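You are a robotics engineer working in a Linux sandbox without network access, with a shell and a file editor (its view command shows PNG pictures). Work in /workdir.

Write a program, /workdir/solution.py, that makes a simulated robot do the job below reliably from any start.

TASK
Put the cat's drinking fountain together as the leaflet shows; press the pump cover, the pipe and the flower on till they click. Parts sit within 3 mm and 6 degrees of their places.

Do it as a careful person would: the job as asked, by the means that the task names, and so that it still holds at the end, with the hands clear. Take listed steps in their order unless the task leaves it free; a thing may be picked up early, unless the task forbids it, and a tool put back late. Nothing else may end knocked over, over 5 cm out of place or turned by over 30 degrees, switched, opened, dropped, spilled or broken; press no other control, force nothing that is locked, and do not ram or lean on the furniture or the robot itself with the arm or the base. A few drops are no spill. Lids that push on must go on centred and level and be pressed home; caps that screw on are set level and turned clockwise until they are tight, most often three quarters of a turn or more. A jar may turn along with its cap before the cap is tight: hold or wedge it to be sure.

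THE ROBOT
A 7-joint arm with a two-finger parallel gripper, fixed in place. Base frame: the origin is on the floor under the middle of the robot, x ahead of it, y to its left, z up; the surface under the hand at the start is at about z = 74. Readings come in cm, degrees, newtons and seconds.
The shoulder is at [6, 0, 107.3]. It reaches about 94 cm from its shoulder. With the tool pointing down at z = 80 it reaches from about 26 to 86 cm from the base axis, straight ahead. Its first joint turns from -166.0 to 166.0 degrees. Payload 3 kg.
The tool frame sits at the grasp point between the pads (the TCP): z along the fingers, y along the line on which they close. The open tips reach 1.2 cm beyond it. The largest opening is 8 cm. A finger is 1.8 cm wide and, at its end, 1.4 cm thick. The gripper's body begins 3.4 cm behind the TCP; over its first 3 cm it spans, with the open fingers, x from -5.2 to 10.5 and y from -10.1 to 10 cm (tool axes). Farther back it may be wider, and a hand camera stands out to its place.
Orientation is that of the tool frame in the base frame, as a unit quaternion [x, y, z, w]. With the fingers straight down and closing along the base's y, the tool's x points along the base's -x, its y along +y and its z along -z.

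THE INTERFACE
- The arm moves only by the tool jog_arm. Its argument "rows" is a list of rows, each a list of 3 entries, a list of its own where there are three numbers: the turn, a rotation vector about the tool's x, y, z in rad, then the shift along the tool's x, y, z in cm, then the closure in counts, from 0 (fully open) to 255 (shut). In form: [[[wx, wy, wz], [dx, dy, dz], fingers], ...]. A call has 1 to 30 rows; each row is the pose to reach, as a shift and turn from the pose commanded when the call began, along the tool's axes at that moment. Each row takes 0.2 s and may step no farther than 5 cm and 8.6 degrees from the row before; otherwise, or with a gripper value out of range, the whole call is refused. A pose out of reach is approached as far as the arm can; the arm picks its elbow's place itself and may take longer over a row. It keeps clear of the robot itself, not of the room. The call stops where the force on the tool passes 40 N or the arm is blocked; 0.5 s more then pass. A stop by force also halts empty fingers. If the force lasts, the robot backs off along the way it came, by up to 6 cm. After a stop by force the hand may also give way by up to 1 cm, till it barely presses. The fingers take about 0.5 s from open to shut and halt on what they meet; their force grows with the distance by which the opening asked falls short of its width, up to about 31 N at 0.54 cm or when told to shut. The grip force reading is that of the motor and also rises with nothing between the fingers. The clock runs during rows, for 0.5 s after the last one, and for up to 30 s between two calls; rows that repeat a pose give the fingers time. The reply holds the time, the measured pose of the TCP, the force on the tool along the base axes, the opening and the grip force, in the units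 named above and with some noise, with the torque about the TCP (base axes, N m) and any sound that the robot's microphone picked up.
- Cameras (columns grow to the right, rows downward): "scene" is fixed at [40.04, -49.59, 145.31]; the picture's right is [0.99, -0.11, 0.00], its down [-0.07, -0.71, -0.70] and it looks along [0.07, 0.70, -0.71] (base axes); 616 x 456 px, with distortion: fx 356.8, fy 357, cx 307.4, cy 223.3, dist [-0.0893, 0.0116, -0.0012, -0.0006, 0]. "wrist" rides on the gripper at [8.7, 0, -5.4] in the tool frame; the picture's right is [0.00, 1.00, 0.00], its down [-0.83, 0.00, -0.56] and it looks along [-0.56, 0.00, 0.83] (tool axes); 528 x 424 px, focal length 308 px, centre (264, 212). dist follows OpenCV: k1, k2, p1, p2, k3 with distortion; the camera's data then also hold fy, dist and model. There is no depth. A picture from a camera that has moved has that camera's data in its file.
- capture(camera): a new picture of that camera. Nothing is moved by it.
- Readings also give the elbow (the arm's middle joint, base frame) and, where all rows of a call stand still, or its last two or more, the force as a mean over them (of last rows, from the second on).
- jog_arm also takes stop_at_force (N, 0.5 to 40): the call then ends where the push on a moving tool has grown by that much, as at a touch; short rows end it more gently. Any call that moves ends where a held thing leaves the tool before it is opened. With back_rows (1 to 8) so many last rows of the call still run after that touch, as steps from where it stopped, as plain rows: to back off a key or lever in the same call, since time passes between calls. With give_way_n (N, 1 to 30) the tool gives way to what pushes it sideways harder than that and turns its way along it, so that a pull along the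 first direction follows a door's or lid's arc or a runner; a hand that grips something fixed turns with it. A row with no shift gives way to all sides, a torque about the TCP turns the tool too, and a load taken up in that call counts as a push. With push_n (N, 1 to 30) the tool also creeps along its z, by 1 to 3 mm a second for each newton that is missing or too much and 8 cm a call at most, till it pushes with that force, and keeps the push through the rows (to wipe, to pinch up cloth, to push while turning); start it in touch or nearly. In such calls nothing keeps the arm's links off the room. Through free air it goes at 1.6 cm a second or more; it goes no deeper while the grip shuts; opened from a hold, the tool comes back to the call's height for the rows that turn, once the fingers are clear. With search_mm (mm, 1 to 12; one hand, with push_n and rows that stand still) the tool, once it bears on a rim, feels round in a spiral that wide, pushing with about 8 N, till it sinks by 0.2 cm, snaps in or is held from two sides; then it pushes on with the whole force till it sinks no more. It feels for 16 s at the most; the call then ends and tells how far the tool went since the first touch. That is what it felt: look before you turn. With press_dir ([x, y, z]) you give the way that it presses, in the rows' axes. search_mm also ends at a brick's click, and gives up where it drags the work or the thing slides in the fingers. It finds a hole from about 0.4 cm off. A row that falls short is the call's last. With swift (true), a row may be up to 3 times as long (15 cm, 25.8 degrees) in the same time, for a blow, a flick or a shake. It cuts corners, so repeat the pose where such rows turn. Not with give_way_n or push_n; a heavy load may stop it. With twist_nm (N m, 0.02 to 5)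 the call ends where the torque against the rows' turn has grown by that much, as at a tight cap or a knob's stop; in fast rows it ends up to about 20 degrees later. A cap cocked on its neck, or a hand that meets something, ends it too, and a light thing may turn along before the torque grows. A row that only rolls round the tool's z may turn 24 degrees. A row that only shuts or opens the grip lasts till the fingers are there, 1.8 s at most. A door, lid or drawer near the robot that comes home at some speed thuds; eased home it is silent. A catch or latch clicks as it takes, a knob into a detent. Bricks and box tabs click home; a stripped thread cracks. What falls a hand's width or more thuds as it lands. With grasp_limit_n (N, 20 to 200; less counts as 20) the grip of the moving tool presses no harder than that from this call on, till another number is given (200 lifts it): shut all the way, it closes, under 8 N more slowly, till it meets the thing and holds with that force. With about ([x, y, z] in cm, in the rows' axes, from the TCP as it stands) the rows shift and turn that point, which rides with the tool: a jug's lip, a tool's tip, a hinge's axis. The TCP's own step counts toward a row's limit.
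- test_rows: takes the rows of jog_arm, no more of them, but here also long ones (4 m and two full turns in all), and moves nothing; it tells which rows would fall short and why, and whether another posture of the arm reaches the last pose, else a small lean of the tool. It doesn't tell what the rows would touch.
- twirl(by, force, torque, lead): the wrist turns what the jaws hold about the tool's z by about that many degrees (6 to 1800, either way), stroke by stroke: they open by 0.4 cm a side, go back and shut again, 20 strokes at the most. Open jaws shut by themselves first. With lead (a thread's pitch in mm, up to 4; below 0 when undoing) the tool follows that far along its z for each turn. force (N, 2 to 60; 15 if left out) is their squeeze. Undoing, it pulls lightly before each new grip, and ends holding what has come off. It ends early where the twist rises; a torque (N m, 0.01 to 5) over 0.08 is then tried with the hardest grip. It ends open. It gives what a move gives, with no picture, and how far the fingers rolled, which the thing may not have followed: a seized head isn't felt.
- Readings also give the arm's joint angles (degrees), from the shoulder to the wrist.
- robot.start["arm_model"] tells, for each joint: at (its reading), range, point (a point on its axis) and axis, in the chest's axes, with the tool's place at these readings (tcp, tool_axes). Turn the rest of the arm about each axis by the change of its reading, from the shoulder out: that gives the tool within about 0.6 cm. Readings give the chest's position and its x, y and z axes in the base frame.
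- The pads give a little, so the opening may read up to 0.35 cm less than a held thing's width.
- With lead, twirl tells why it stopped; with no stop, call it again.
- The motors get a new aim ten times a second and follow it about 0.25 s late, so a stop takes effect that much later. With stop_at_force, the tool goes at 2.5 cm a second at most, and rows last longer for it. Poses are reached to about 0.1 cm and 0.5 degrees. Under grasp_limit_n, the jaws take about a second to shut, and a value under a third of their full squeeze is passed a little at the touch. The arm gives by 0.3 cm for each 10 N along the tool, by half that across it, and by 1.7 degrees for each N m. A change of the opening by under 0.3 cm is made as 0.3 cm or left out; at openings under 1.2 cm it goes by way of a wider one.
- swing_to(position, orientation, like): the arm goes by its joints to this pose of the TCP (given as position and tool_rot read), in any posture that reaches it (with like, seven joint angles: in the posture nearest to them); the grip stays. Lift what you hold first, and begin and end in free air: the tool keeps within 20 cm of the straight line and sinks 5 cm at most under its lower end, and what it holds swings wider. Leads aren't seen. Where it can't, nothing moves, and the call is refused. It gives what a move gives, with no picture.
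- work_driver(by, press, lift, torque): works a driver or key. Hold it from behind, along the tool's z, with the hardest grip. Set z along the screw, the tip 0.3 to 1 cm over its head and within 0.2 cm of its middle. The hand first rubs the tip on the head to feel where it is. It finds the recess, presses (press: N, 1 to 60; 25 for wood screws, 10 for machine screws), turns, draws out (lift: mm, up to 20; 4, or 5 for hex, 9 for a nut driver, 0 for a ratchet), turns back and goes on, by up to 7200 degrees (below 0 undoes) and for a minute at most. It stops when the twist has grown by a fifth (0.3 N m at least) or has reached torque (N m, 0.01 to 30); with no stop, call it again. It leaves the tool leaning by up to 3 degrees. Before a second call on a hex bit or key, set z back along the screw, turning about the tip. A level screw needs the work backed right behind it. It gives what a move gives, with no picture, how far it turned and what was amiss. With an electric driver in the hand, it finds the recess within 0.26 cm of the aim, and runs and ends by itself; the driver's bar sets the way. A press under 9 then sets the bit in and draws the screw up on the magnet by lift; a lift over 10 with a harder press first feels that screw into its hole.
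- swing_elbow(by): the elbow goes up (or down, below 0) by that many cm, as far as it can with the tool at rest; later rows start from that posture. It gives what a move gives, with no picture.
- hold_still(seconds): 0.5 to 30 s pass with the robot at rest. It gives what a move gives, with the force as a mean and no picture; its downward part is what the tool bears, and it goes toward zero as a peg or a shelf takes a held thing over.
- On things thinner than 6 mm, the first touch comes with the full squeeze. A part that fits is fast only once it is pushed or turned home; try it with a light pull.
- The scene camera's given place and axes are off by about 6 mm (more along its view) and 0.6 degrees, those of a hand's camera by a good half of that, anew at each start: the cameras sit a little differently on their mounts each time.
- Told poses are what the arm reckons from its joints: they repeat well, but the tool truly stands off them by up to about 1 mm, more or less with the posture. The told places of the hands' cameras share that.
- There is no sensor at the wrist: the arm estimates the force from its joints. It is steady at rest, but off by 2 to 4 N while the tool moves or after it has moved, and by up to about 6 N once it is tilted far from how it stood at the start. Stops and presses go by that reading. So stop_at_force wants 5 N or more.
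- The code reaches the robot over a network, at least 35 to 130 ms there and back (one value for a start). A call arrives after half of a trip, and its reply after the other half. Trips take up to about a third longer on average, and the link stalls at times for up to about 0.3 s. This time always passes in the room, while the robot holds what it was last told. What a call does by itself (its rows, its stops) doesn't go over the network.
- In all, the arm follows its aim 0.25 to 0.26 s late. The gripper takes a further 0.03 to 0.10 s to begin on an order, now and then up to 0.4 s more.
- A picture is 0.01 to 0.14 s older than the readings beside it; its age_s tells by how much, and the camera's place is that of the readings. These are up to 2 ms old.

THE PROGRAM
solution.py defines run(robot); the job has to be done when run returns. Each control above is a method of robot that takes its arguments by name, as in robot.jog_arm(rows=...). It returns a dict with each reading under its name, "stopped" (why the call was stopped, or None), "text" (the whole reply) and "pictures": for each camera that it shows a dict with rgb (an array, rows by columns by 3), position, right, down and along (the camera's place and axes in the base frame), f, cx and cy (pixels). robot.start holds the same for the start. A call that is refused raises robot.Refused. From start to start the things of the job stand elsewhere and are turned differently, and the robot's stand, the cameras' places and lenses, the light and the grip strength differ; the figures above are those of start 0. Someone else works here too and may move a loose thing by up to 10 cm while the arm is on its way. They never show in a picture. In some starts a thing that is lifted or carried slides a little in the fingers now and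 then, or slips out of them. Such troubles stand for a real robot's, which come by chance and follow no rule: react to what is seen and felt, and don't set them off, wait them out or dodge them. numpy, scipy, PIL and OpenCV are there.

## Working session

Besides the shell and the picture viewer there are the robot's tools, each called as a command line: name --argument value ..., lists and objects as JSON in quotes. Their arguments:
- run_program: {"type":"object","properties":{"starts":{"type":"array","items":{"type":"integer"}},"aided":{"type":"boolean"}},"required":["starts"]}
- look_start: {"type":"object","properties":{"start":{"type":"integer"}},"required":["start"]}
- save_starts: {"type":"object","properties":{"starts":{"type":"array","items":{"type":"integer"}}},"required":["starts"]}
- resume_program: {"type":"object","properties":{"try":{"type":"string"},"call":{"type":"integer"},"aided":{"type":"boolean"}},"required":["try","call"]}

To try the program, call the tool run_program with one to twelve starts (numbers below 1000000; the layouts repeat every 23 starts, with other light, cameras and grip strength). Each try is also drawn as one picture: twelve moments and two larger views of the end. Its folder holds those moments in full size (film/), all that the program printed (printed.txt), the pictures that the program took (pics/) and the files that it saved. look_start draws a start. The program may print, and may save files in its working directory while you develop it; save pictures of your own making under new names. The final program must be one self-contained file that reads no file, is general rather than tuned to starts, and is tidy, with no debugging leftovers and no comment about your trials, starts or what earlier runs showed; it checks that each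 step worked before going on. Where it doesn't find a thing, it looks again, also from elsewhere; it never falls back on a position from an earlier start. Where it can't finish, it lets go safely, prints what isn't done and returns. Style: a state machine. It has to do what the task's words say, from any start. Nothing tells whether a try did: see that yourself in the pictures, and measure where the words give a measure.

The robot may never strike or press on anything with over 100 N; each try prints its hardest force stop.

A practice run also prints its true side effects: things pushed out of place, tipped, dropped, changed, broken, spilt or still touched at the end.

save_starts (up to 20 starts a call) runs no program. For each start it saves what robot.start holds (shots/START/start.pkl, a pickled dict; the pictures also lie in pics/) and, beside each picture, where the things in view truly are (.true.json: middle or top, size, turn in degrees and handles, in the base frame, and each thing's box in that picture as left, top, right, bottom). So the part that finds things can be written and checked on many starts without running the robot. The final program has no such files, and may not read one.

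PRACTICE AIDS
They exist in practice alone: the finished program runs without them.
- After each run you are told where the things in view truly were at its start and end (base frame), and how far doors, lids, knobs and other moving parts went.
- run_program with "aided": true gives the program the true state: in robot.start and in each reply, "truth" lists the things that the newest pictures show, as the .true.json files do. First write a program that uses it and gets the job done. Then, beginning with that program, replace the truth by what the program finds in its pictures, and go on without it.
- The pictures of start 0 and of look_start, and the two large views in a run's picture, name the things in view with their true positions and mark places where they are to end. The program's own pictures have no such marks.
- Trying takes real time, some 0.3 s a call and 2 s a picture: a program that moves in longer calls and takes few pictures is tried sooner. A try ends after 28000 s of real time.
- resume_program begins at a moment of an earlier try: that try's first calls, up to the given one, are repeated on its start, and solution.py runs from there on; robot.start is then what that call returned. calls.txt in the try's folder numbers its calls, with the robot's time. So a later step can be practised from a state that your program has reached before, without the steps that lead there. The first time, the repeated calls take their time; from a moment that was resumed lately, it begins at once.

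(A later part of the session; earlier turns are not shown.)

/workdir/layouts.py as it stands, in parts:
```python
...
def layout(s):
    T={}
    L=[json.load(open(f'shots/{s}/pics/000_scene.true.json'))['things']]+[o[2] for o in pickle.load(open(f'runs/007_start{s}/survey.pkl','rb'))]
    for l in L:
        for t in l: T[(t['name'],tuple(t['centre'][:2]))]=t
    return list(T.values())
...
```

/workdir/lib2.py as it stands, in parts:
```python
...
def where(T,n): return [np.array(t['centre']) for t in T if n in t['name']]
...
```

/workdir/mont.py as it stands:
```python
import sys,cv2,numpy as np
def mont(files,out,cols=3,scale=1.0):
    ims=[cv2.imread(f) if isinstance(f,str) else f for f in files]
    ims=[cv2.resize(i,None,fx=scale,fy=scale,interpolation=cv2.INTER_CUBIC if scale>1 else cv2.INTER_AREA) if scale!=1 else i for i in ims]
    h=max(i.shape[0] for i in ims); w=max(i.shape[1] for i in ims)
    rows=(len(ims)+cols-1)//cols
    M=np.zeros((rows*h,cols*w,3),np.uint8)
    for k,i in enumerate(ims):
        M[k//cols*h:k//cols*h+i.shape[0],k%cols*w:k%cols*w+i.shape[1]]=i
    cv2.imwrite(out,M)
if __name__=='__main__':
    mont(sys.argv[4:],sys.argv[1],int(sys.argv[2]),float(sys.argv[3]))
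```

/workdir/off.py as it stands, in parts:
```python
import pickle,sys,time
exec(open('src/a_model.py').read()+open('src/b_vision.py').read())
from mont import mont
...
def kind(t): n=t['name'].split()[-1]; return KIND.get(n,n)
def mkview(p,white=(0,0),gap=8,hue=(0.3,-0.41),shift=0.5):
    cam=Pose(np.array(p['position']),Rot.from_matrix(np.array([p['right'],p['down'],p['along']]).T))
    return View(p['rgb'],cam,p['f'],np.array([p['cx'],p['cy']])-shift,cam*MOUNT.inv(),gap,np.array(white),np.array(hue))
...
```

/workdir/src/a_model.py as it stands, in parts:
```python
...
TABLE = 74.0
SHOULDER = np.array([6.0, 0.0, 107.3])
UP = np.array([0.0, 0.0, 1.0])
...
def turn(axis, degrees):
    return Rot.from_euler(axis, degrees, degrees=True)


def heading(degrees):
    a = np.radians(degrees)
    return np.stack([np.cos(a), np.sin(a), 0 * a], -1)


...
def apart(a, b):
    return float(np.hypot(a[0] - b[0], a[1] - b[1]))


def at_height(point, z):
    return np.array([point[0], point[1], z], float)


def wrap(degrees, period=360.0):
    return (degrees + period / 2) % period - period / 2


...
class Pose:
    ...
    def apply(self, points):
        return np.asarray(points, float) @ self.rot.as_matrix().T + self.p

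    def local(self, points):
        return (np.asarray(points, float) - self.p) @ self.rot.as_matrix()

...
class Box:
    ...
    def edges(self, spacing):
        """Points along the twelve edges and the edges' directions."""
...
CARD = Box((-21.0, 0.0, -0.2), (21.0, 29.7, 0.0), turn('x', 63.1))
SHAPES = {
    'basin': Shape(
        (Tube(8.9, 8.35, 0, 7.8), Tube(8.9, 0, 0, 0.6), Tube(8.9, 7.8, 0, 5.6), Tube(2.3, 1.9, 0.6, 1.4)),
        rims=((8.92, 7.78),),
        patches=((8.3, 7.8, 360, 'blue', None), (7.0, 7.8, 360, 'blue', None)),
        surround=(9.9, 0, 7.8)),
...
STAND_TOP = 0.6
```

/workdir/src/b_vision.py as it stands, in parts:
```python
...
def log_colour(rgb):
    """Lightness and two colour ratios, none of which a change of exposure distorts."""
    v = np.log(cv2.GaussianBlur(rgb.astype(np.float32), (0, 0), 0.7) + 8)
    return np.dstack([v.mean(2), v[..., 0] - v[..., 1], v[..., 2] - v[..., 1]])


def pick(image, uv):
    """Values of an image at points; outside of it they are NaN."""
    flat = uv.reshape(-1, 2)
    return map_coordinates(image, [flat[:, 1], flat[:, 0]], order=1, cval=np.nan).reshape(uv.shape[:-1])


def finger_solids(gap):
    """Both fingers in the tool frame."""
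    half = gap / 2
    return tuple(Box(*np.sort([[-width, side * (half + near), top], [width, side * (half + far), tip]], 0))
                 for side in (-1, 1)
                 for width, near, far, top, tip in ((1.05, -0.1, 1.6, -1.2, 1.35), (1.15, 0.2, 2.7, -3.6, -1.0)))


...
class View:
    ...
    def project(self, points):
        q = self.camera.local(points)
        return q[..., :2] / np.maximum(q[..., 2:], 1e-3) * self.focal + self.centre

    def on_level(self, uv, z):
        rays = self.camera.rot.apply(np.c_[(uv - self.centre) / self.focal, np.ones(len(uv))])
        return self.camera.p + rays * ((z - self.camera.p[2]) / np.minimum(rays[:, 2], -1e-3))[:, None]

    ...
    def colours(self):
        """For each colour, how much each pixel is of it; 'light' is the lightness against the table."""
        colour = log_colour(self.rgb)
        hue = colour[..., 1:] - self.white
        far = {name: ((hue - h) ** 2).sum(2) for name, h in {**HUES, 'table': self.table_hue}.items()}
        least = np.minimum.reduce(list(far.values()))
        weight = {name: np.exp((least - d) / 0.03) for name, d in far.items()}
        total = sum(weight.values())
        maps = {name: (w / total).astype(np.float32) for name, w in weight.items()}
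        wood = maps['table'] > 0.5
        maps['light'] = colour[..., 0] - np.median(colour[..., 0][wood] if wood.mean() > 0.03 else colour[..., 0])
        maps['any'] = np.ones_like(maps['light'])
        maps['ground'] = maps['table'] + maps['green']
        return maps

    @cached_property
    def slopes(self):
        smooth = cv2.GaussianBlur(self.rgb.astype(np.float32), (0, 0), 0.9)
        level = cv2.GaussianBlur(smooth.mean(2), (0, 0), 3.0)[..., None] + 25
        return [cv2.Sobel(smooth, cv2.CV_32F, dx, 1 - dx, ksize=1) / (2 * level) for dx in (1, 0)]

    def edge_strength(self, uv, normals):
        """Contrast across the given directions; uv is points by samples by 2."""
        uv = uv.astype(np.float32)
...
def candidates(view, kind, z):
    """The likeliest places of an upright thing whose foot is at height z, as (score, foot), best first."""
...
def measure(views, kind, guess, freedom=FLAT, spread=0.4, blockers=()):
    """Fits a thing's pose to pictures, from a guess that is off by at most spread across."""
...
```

View /workdir/pics/ov.png

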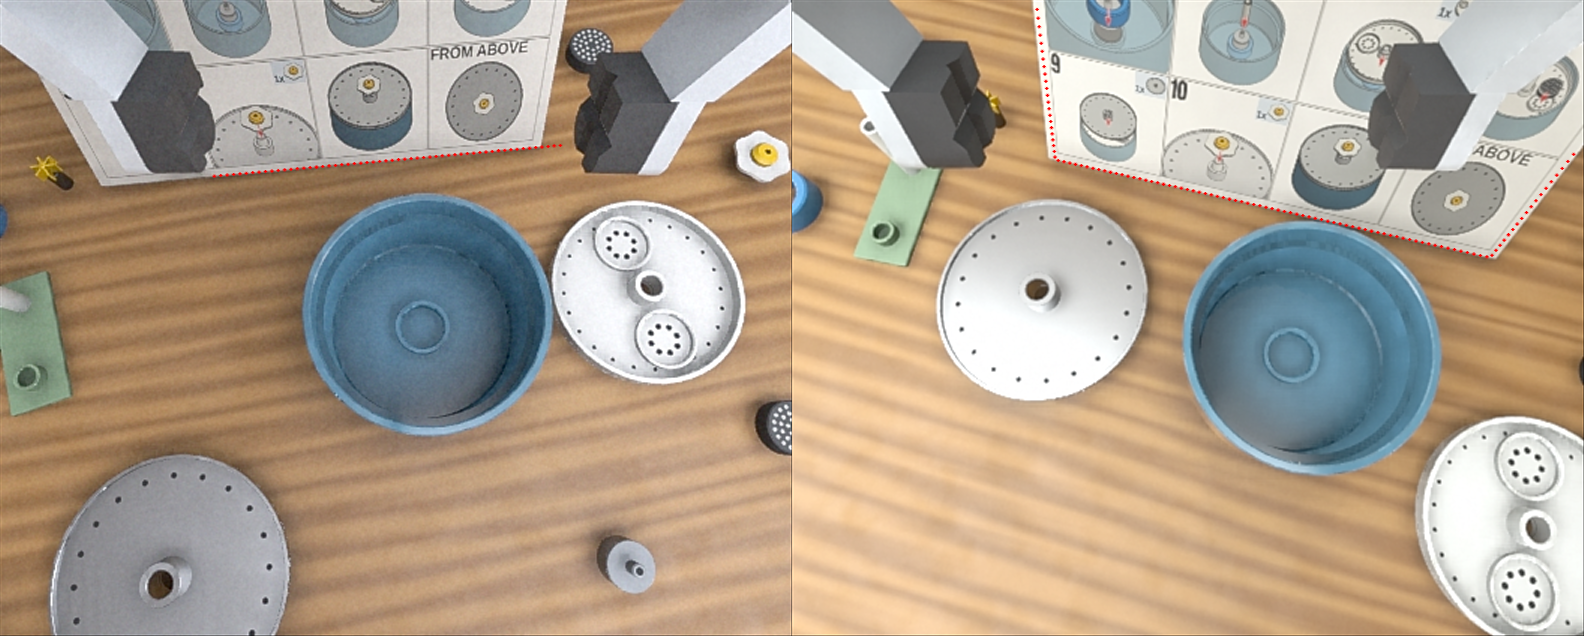

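```bash
cd /workdir; python - <<'EOF'
s=open('src/b_vision.py').read()
s=s.replace("""        maps['ground'] = maps['table'] + maps['green']
        return maps
""","""        maps['ground'] = maps['table'] + maps['green']
        return {name: np.where(self.fingers, np.float32('nan'), m) for name, m in maps.items()}

    @cached_property
    def fingers(self):
        mask = np.zeros(self.rgb.shape[:2], np.uint8)
        for box in finger_solids(self.gap):
            corners = self.project(self.tool.apply(box.edges(0.2)[0]))
            cv2.fillConvexPoly(mask, cv2.convexHull(np.round(corners).astype(np.int32)), 1)
        return mask > 0
""")
s+='''

# ---------------------------------------------------------------- taking stock of the table

def find_leaflet(views):
    """The pose of the middle of the card's lower edge, or None."""
    edge, rise = np.linspace(-20, 20, 21), np.linspace(1, 13, 9)
    sides = [np.c_[0 * rise + side, rise, 0 * rise] for side in (-20.2, 20.2, -22.0, 22.0)]
    card = CARD.rot.apply(np.vstack([np.c_[edge, 0 * edge + 1, 0 * edge], *sides[:2]]))
    around = np.vstack([np.c_[edge, 0 * edge - 1, 0 * edge], CARD.rot.apply(np.vstack(sides[2:]))])

    def best(places):
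        score = np.zeros(len(places))
        along, back = heading(places[:, 2])[:, None], heading(places[:, 2] + 90)[:, None]
        for points, sign in ((card, -1), (around, 1)):
            world = (places * [1, 1, 0] + TABLE * UP)[:, None] + points[:, :1] * along + points[:, 1:2] * back
            seen = np.array([pick(v.colours['table'], v.project(world + points[:, 2:] * UP)) for v in views])
            score += sign * (np.nansum(seen - 0.5, 0) / np.maximum(np.isfinite(seen).sum(0), 1)).mean(1)
        return places[score.argmax()], score.max()

    def grid(*axes):
        return np.stack(np.meshgrid(*axes), -1).reshape(-1, 3)

    r, angle, skew = grid(np.arange(56, 98, 1.2), np.arange(-66, 76, 1.5), np.arange(-27, 28, 3.0)).T
    place, _ = best(np.c_[(r[:, None] * heading(angle) + SHOULDER)[:, :2], angle - 90 + skew])
    place, score = best(place + grid(np.arange(-3, 3.1, 0.5), np.arange(-3, 3.1, 0.5), np.arange(-4, 4.1)))
    if score < 0.45:
        return None
    return measure(views, 'leaflet', Pose(at_height(place, TABLE), turn('z', place[2])), spread=0).pose


def find_stand(views, near):
    """The pose of the green stand that is near a point, or None."""
    points = np.vstack([v.on_level(np.argwhere(v.colours['green'] > 0.8)[:, ::-1] * 1.0, TABLE + STAND_TOP)
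                        for v in views])[:, :2]
    for reach in (11.0, 7.0):
        points = points[np.hypot(*(points - near[:2]).T) < reach]
        if len(points) < 50:
            return None
        near = points.mean(0)
    way = np.linalg.svd(points - near, full_matrices=False)[2][0]
    return Pose(at_height(near, TABLE), turn('z', np.degrees(np.arctan2(way[1], way[0]))))


def sightings(views, kind, z=TABLE):
    """Upright things of a kind that the pictures show, as (score, pose), best first."""
    found = []
    spotted = sorted(((*c, i) for i, v in enumerate(views) for c in candidates(v, kind, z)), key=lambda c: -c[0])
    for score, foot, i in spotted[:6]:
        if score > 0.15:
            fit = measure(views[i:i + 1], kind, Pose(foot), spread=1.5 if SHAPES[kind].surround[0] > 5 else 0.5)
            found.append((fit.support * np.sqrt(score), fit.pose))
    return sorted(found, key=lambda f: -f[0])
'''
open('src/b_vision.py','w').write(s)
EOF
cat > t3.py <<'EOF'
from off import *
from layouts import layout
import collections
R=collections.defaultdict(list); t0=time.time()
for st in range(12):
    T=layout(st); V=[]
    for k,p,tr,pos,q,j in pickle.load(open(f'runs/007_start{st}/survey.pkl','rb'))[:6]:
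        white=np.median(log_colour(p['rgb'])[385:400,40:60].reshape(-1,3),0)[1:]; V.append(mkview(p,white))
    t=[t for t in T if kind(t)=='leaflet'][0]; tp=np.array(t['centre'])-9.65*heading(t['yaw']+90)
    f=find_leaflet(V); 
    s=[t for t in T if kind(t)=='stand'][0]; g=find_stand(V,np.array([t for t in T if kind(t)=='pipe'][0]['centre']))
    print(st,f.local(tp)[:2],round(f.yaw-t['yaw'],1),'stand',g.local(s['centre'])[:2],round(wrap(g.yaw-s['yaw'],180)))
    for k in ('basin','pump','impeller','cover','ring','pipe','tray','filter','dish','flower'):
        C=[(s,p.p) for s,p in sightings(V,k,TABLE+(0.6 if k=='pipe' else 0))]
        tt=[t for t in T if kind(t)==k]
        for t in tt:
            good=[(s,apart(f,t['centre'])) for s,f in C if apart(f,t['centre'])<2.0]
            R[k].append(max(good,default=(0,9)))
        bad=[(s,min(T,key=lambda t:apart(f,t['centre'])),f) for s,f in C if all(apart(f,t['centre'])>=2.0 for t in tt)]
        if bad:
            s,t,f=max(bad,key=lambda b:b[0]); R['x'+k].append(f"{s:.2f}{kind(t)[:4]}{apart(f,t['centre']):.0f}")
for k in sorted(R):
    if k[0]!='x': print(k,np.array(R[k])[:,0],'err',np.array(R[k])[:,1].max().round(2)); print('    ',R.get('x'+k))
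print(time.time()-t0)
EOF
python t3.py
```

```text
0 [0.18 0.03] -0.2 stand [1.84 0.48] -4
1 [0.13 0.2 ] -0.7 stand [0.73 0.68] -6
2 [0.33 0.02] -0.2 stand [1.78 0.71] -7
3 [ 0.11 -0.59] -0.3 stand [0.61 0.22] -2
4 [-0.19  0.46] -0.7 stand [1.18 0.58] -2
5 [-0.25  0.27] -0.9 stand [-0.98 -0.77] -7
6 [-0.22  0.47] -0.6 stand [1.09 1.15] -9
7 [-0.73 -0.64] 0.0 stand [-0.02  0.13] -2
8 [ 0.14 -0.49] -0.2 stand [ 0.97 -0.29] -1
9 [-0.25 -0.05] -0.8 stand [1.54 0.71] -7
10 [ 0.39 -0.29] -0.4 stand [-1.24 -0.42] -8
11 [-0.16 -0.33] 0.2 stand [1.29 0.06] -2
basin [0.44 0.31 0.61 0.63 0.56 0.49 0.56 0.68 0.46 0.48 0.49 0.59] err 1.02
     ['0.19basi4']
cover [0.83 0.85 0.8  0.85 0.51 0.54 0.48 0.81 0.86 0.85 0.81 0.79] err 0.74
     ['0.53filt1', '0.61filt1', '0.65filt0', '0.60filt0', '0.52filt1', '0.42filt1', '0.66filt1', '0.57filt0', '0.54filt0', '0.48filt1', '0.57filt1', '0.36filt0']
dish [0.29 0.13 0.14 0.67 0.3  0.12 0.18 0.88 0.19 0.17 0.14 0.25] err 0.8
     ['0.00tray1', '0.00tray1', '0.00tray1', '0.00tray1', '0.00tray1', '0.00tray1', '0.03tray0', '0.00tray0', '0.00tray0', '0.00tray0', '0.00tray1', '0.00tray0']
filter [0.63 0.54 0.71 0.63 0.72 0.67 0.79 0.72 0.77 0.45 0.53 0.49 0.65 0.52 0.84 0.79 0.78 0.73 0.65 0.65 0.59 0.57 0.82 0.7 ] err 0.97
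     ['0.25cove1', '0.25cove1', '0.35cove1', '0.18pump0', '0.28cove1', '0.36cove1', '0.36cove1', '0.33cove1', '0.33cove1', '0.30cove0', '0.35cove0', '0.46cove1']
flower [0.84 0.95 0.6  0.79 0.83 0.83 0.87 0.94 0.95 0.94 0.88 0.69] err 0.85
     None
impeller [0.62 0.68 0.66 0.76 0.68 0.59 0.58 0.67 0.66 0.35 0.4  0.38] err 1.05
     ['0.16flow1', '0.25flow0', '0.25flow2']
pipe [0.57 0.75 0.77 0.73 0.7  0.38 0.64 0.76 0.62 0.64 0.73 0.71] err 0.96
     ['0.24flow2', '0.19flow3', '0.30flow2', '0.21flow1', '0.25filt23', '0.28cove14', '0.24pump9', '0.23flow2', '0.25flow1', '0.23flow3', '0.21flow2', '0.24ring27']
pump [0.75 0.68 0.77 0.87 0.56 0.74 0.72 0.75 0.59 0.45 0.66 0.68] err 1.43
     ['0.23filt2', '0.28cove1', '0.17cove0', '0.26filt1']
ring [0.86 0.87 0.93 0.9  0.75 0.89 0.89 0.8  0.72 0.93 0.9  0.74] err 0.63
     None
tray [0.45 0.32 0.35 0.22 0.5  0.34 0.43 0.38 0.1  0.34 0.4  0.11] err 0.82
     ['0.00dish1', '0.00dish1', '0.04cove13', '0.00dish2', '0.00dish1', '0.00dish1', '0.00leaf15', '0.00dish3', '0.03leaf17', '0.00dish0', '0.00dish1']
127.96557259559631
```

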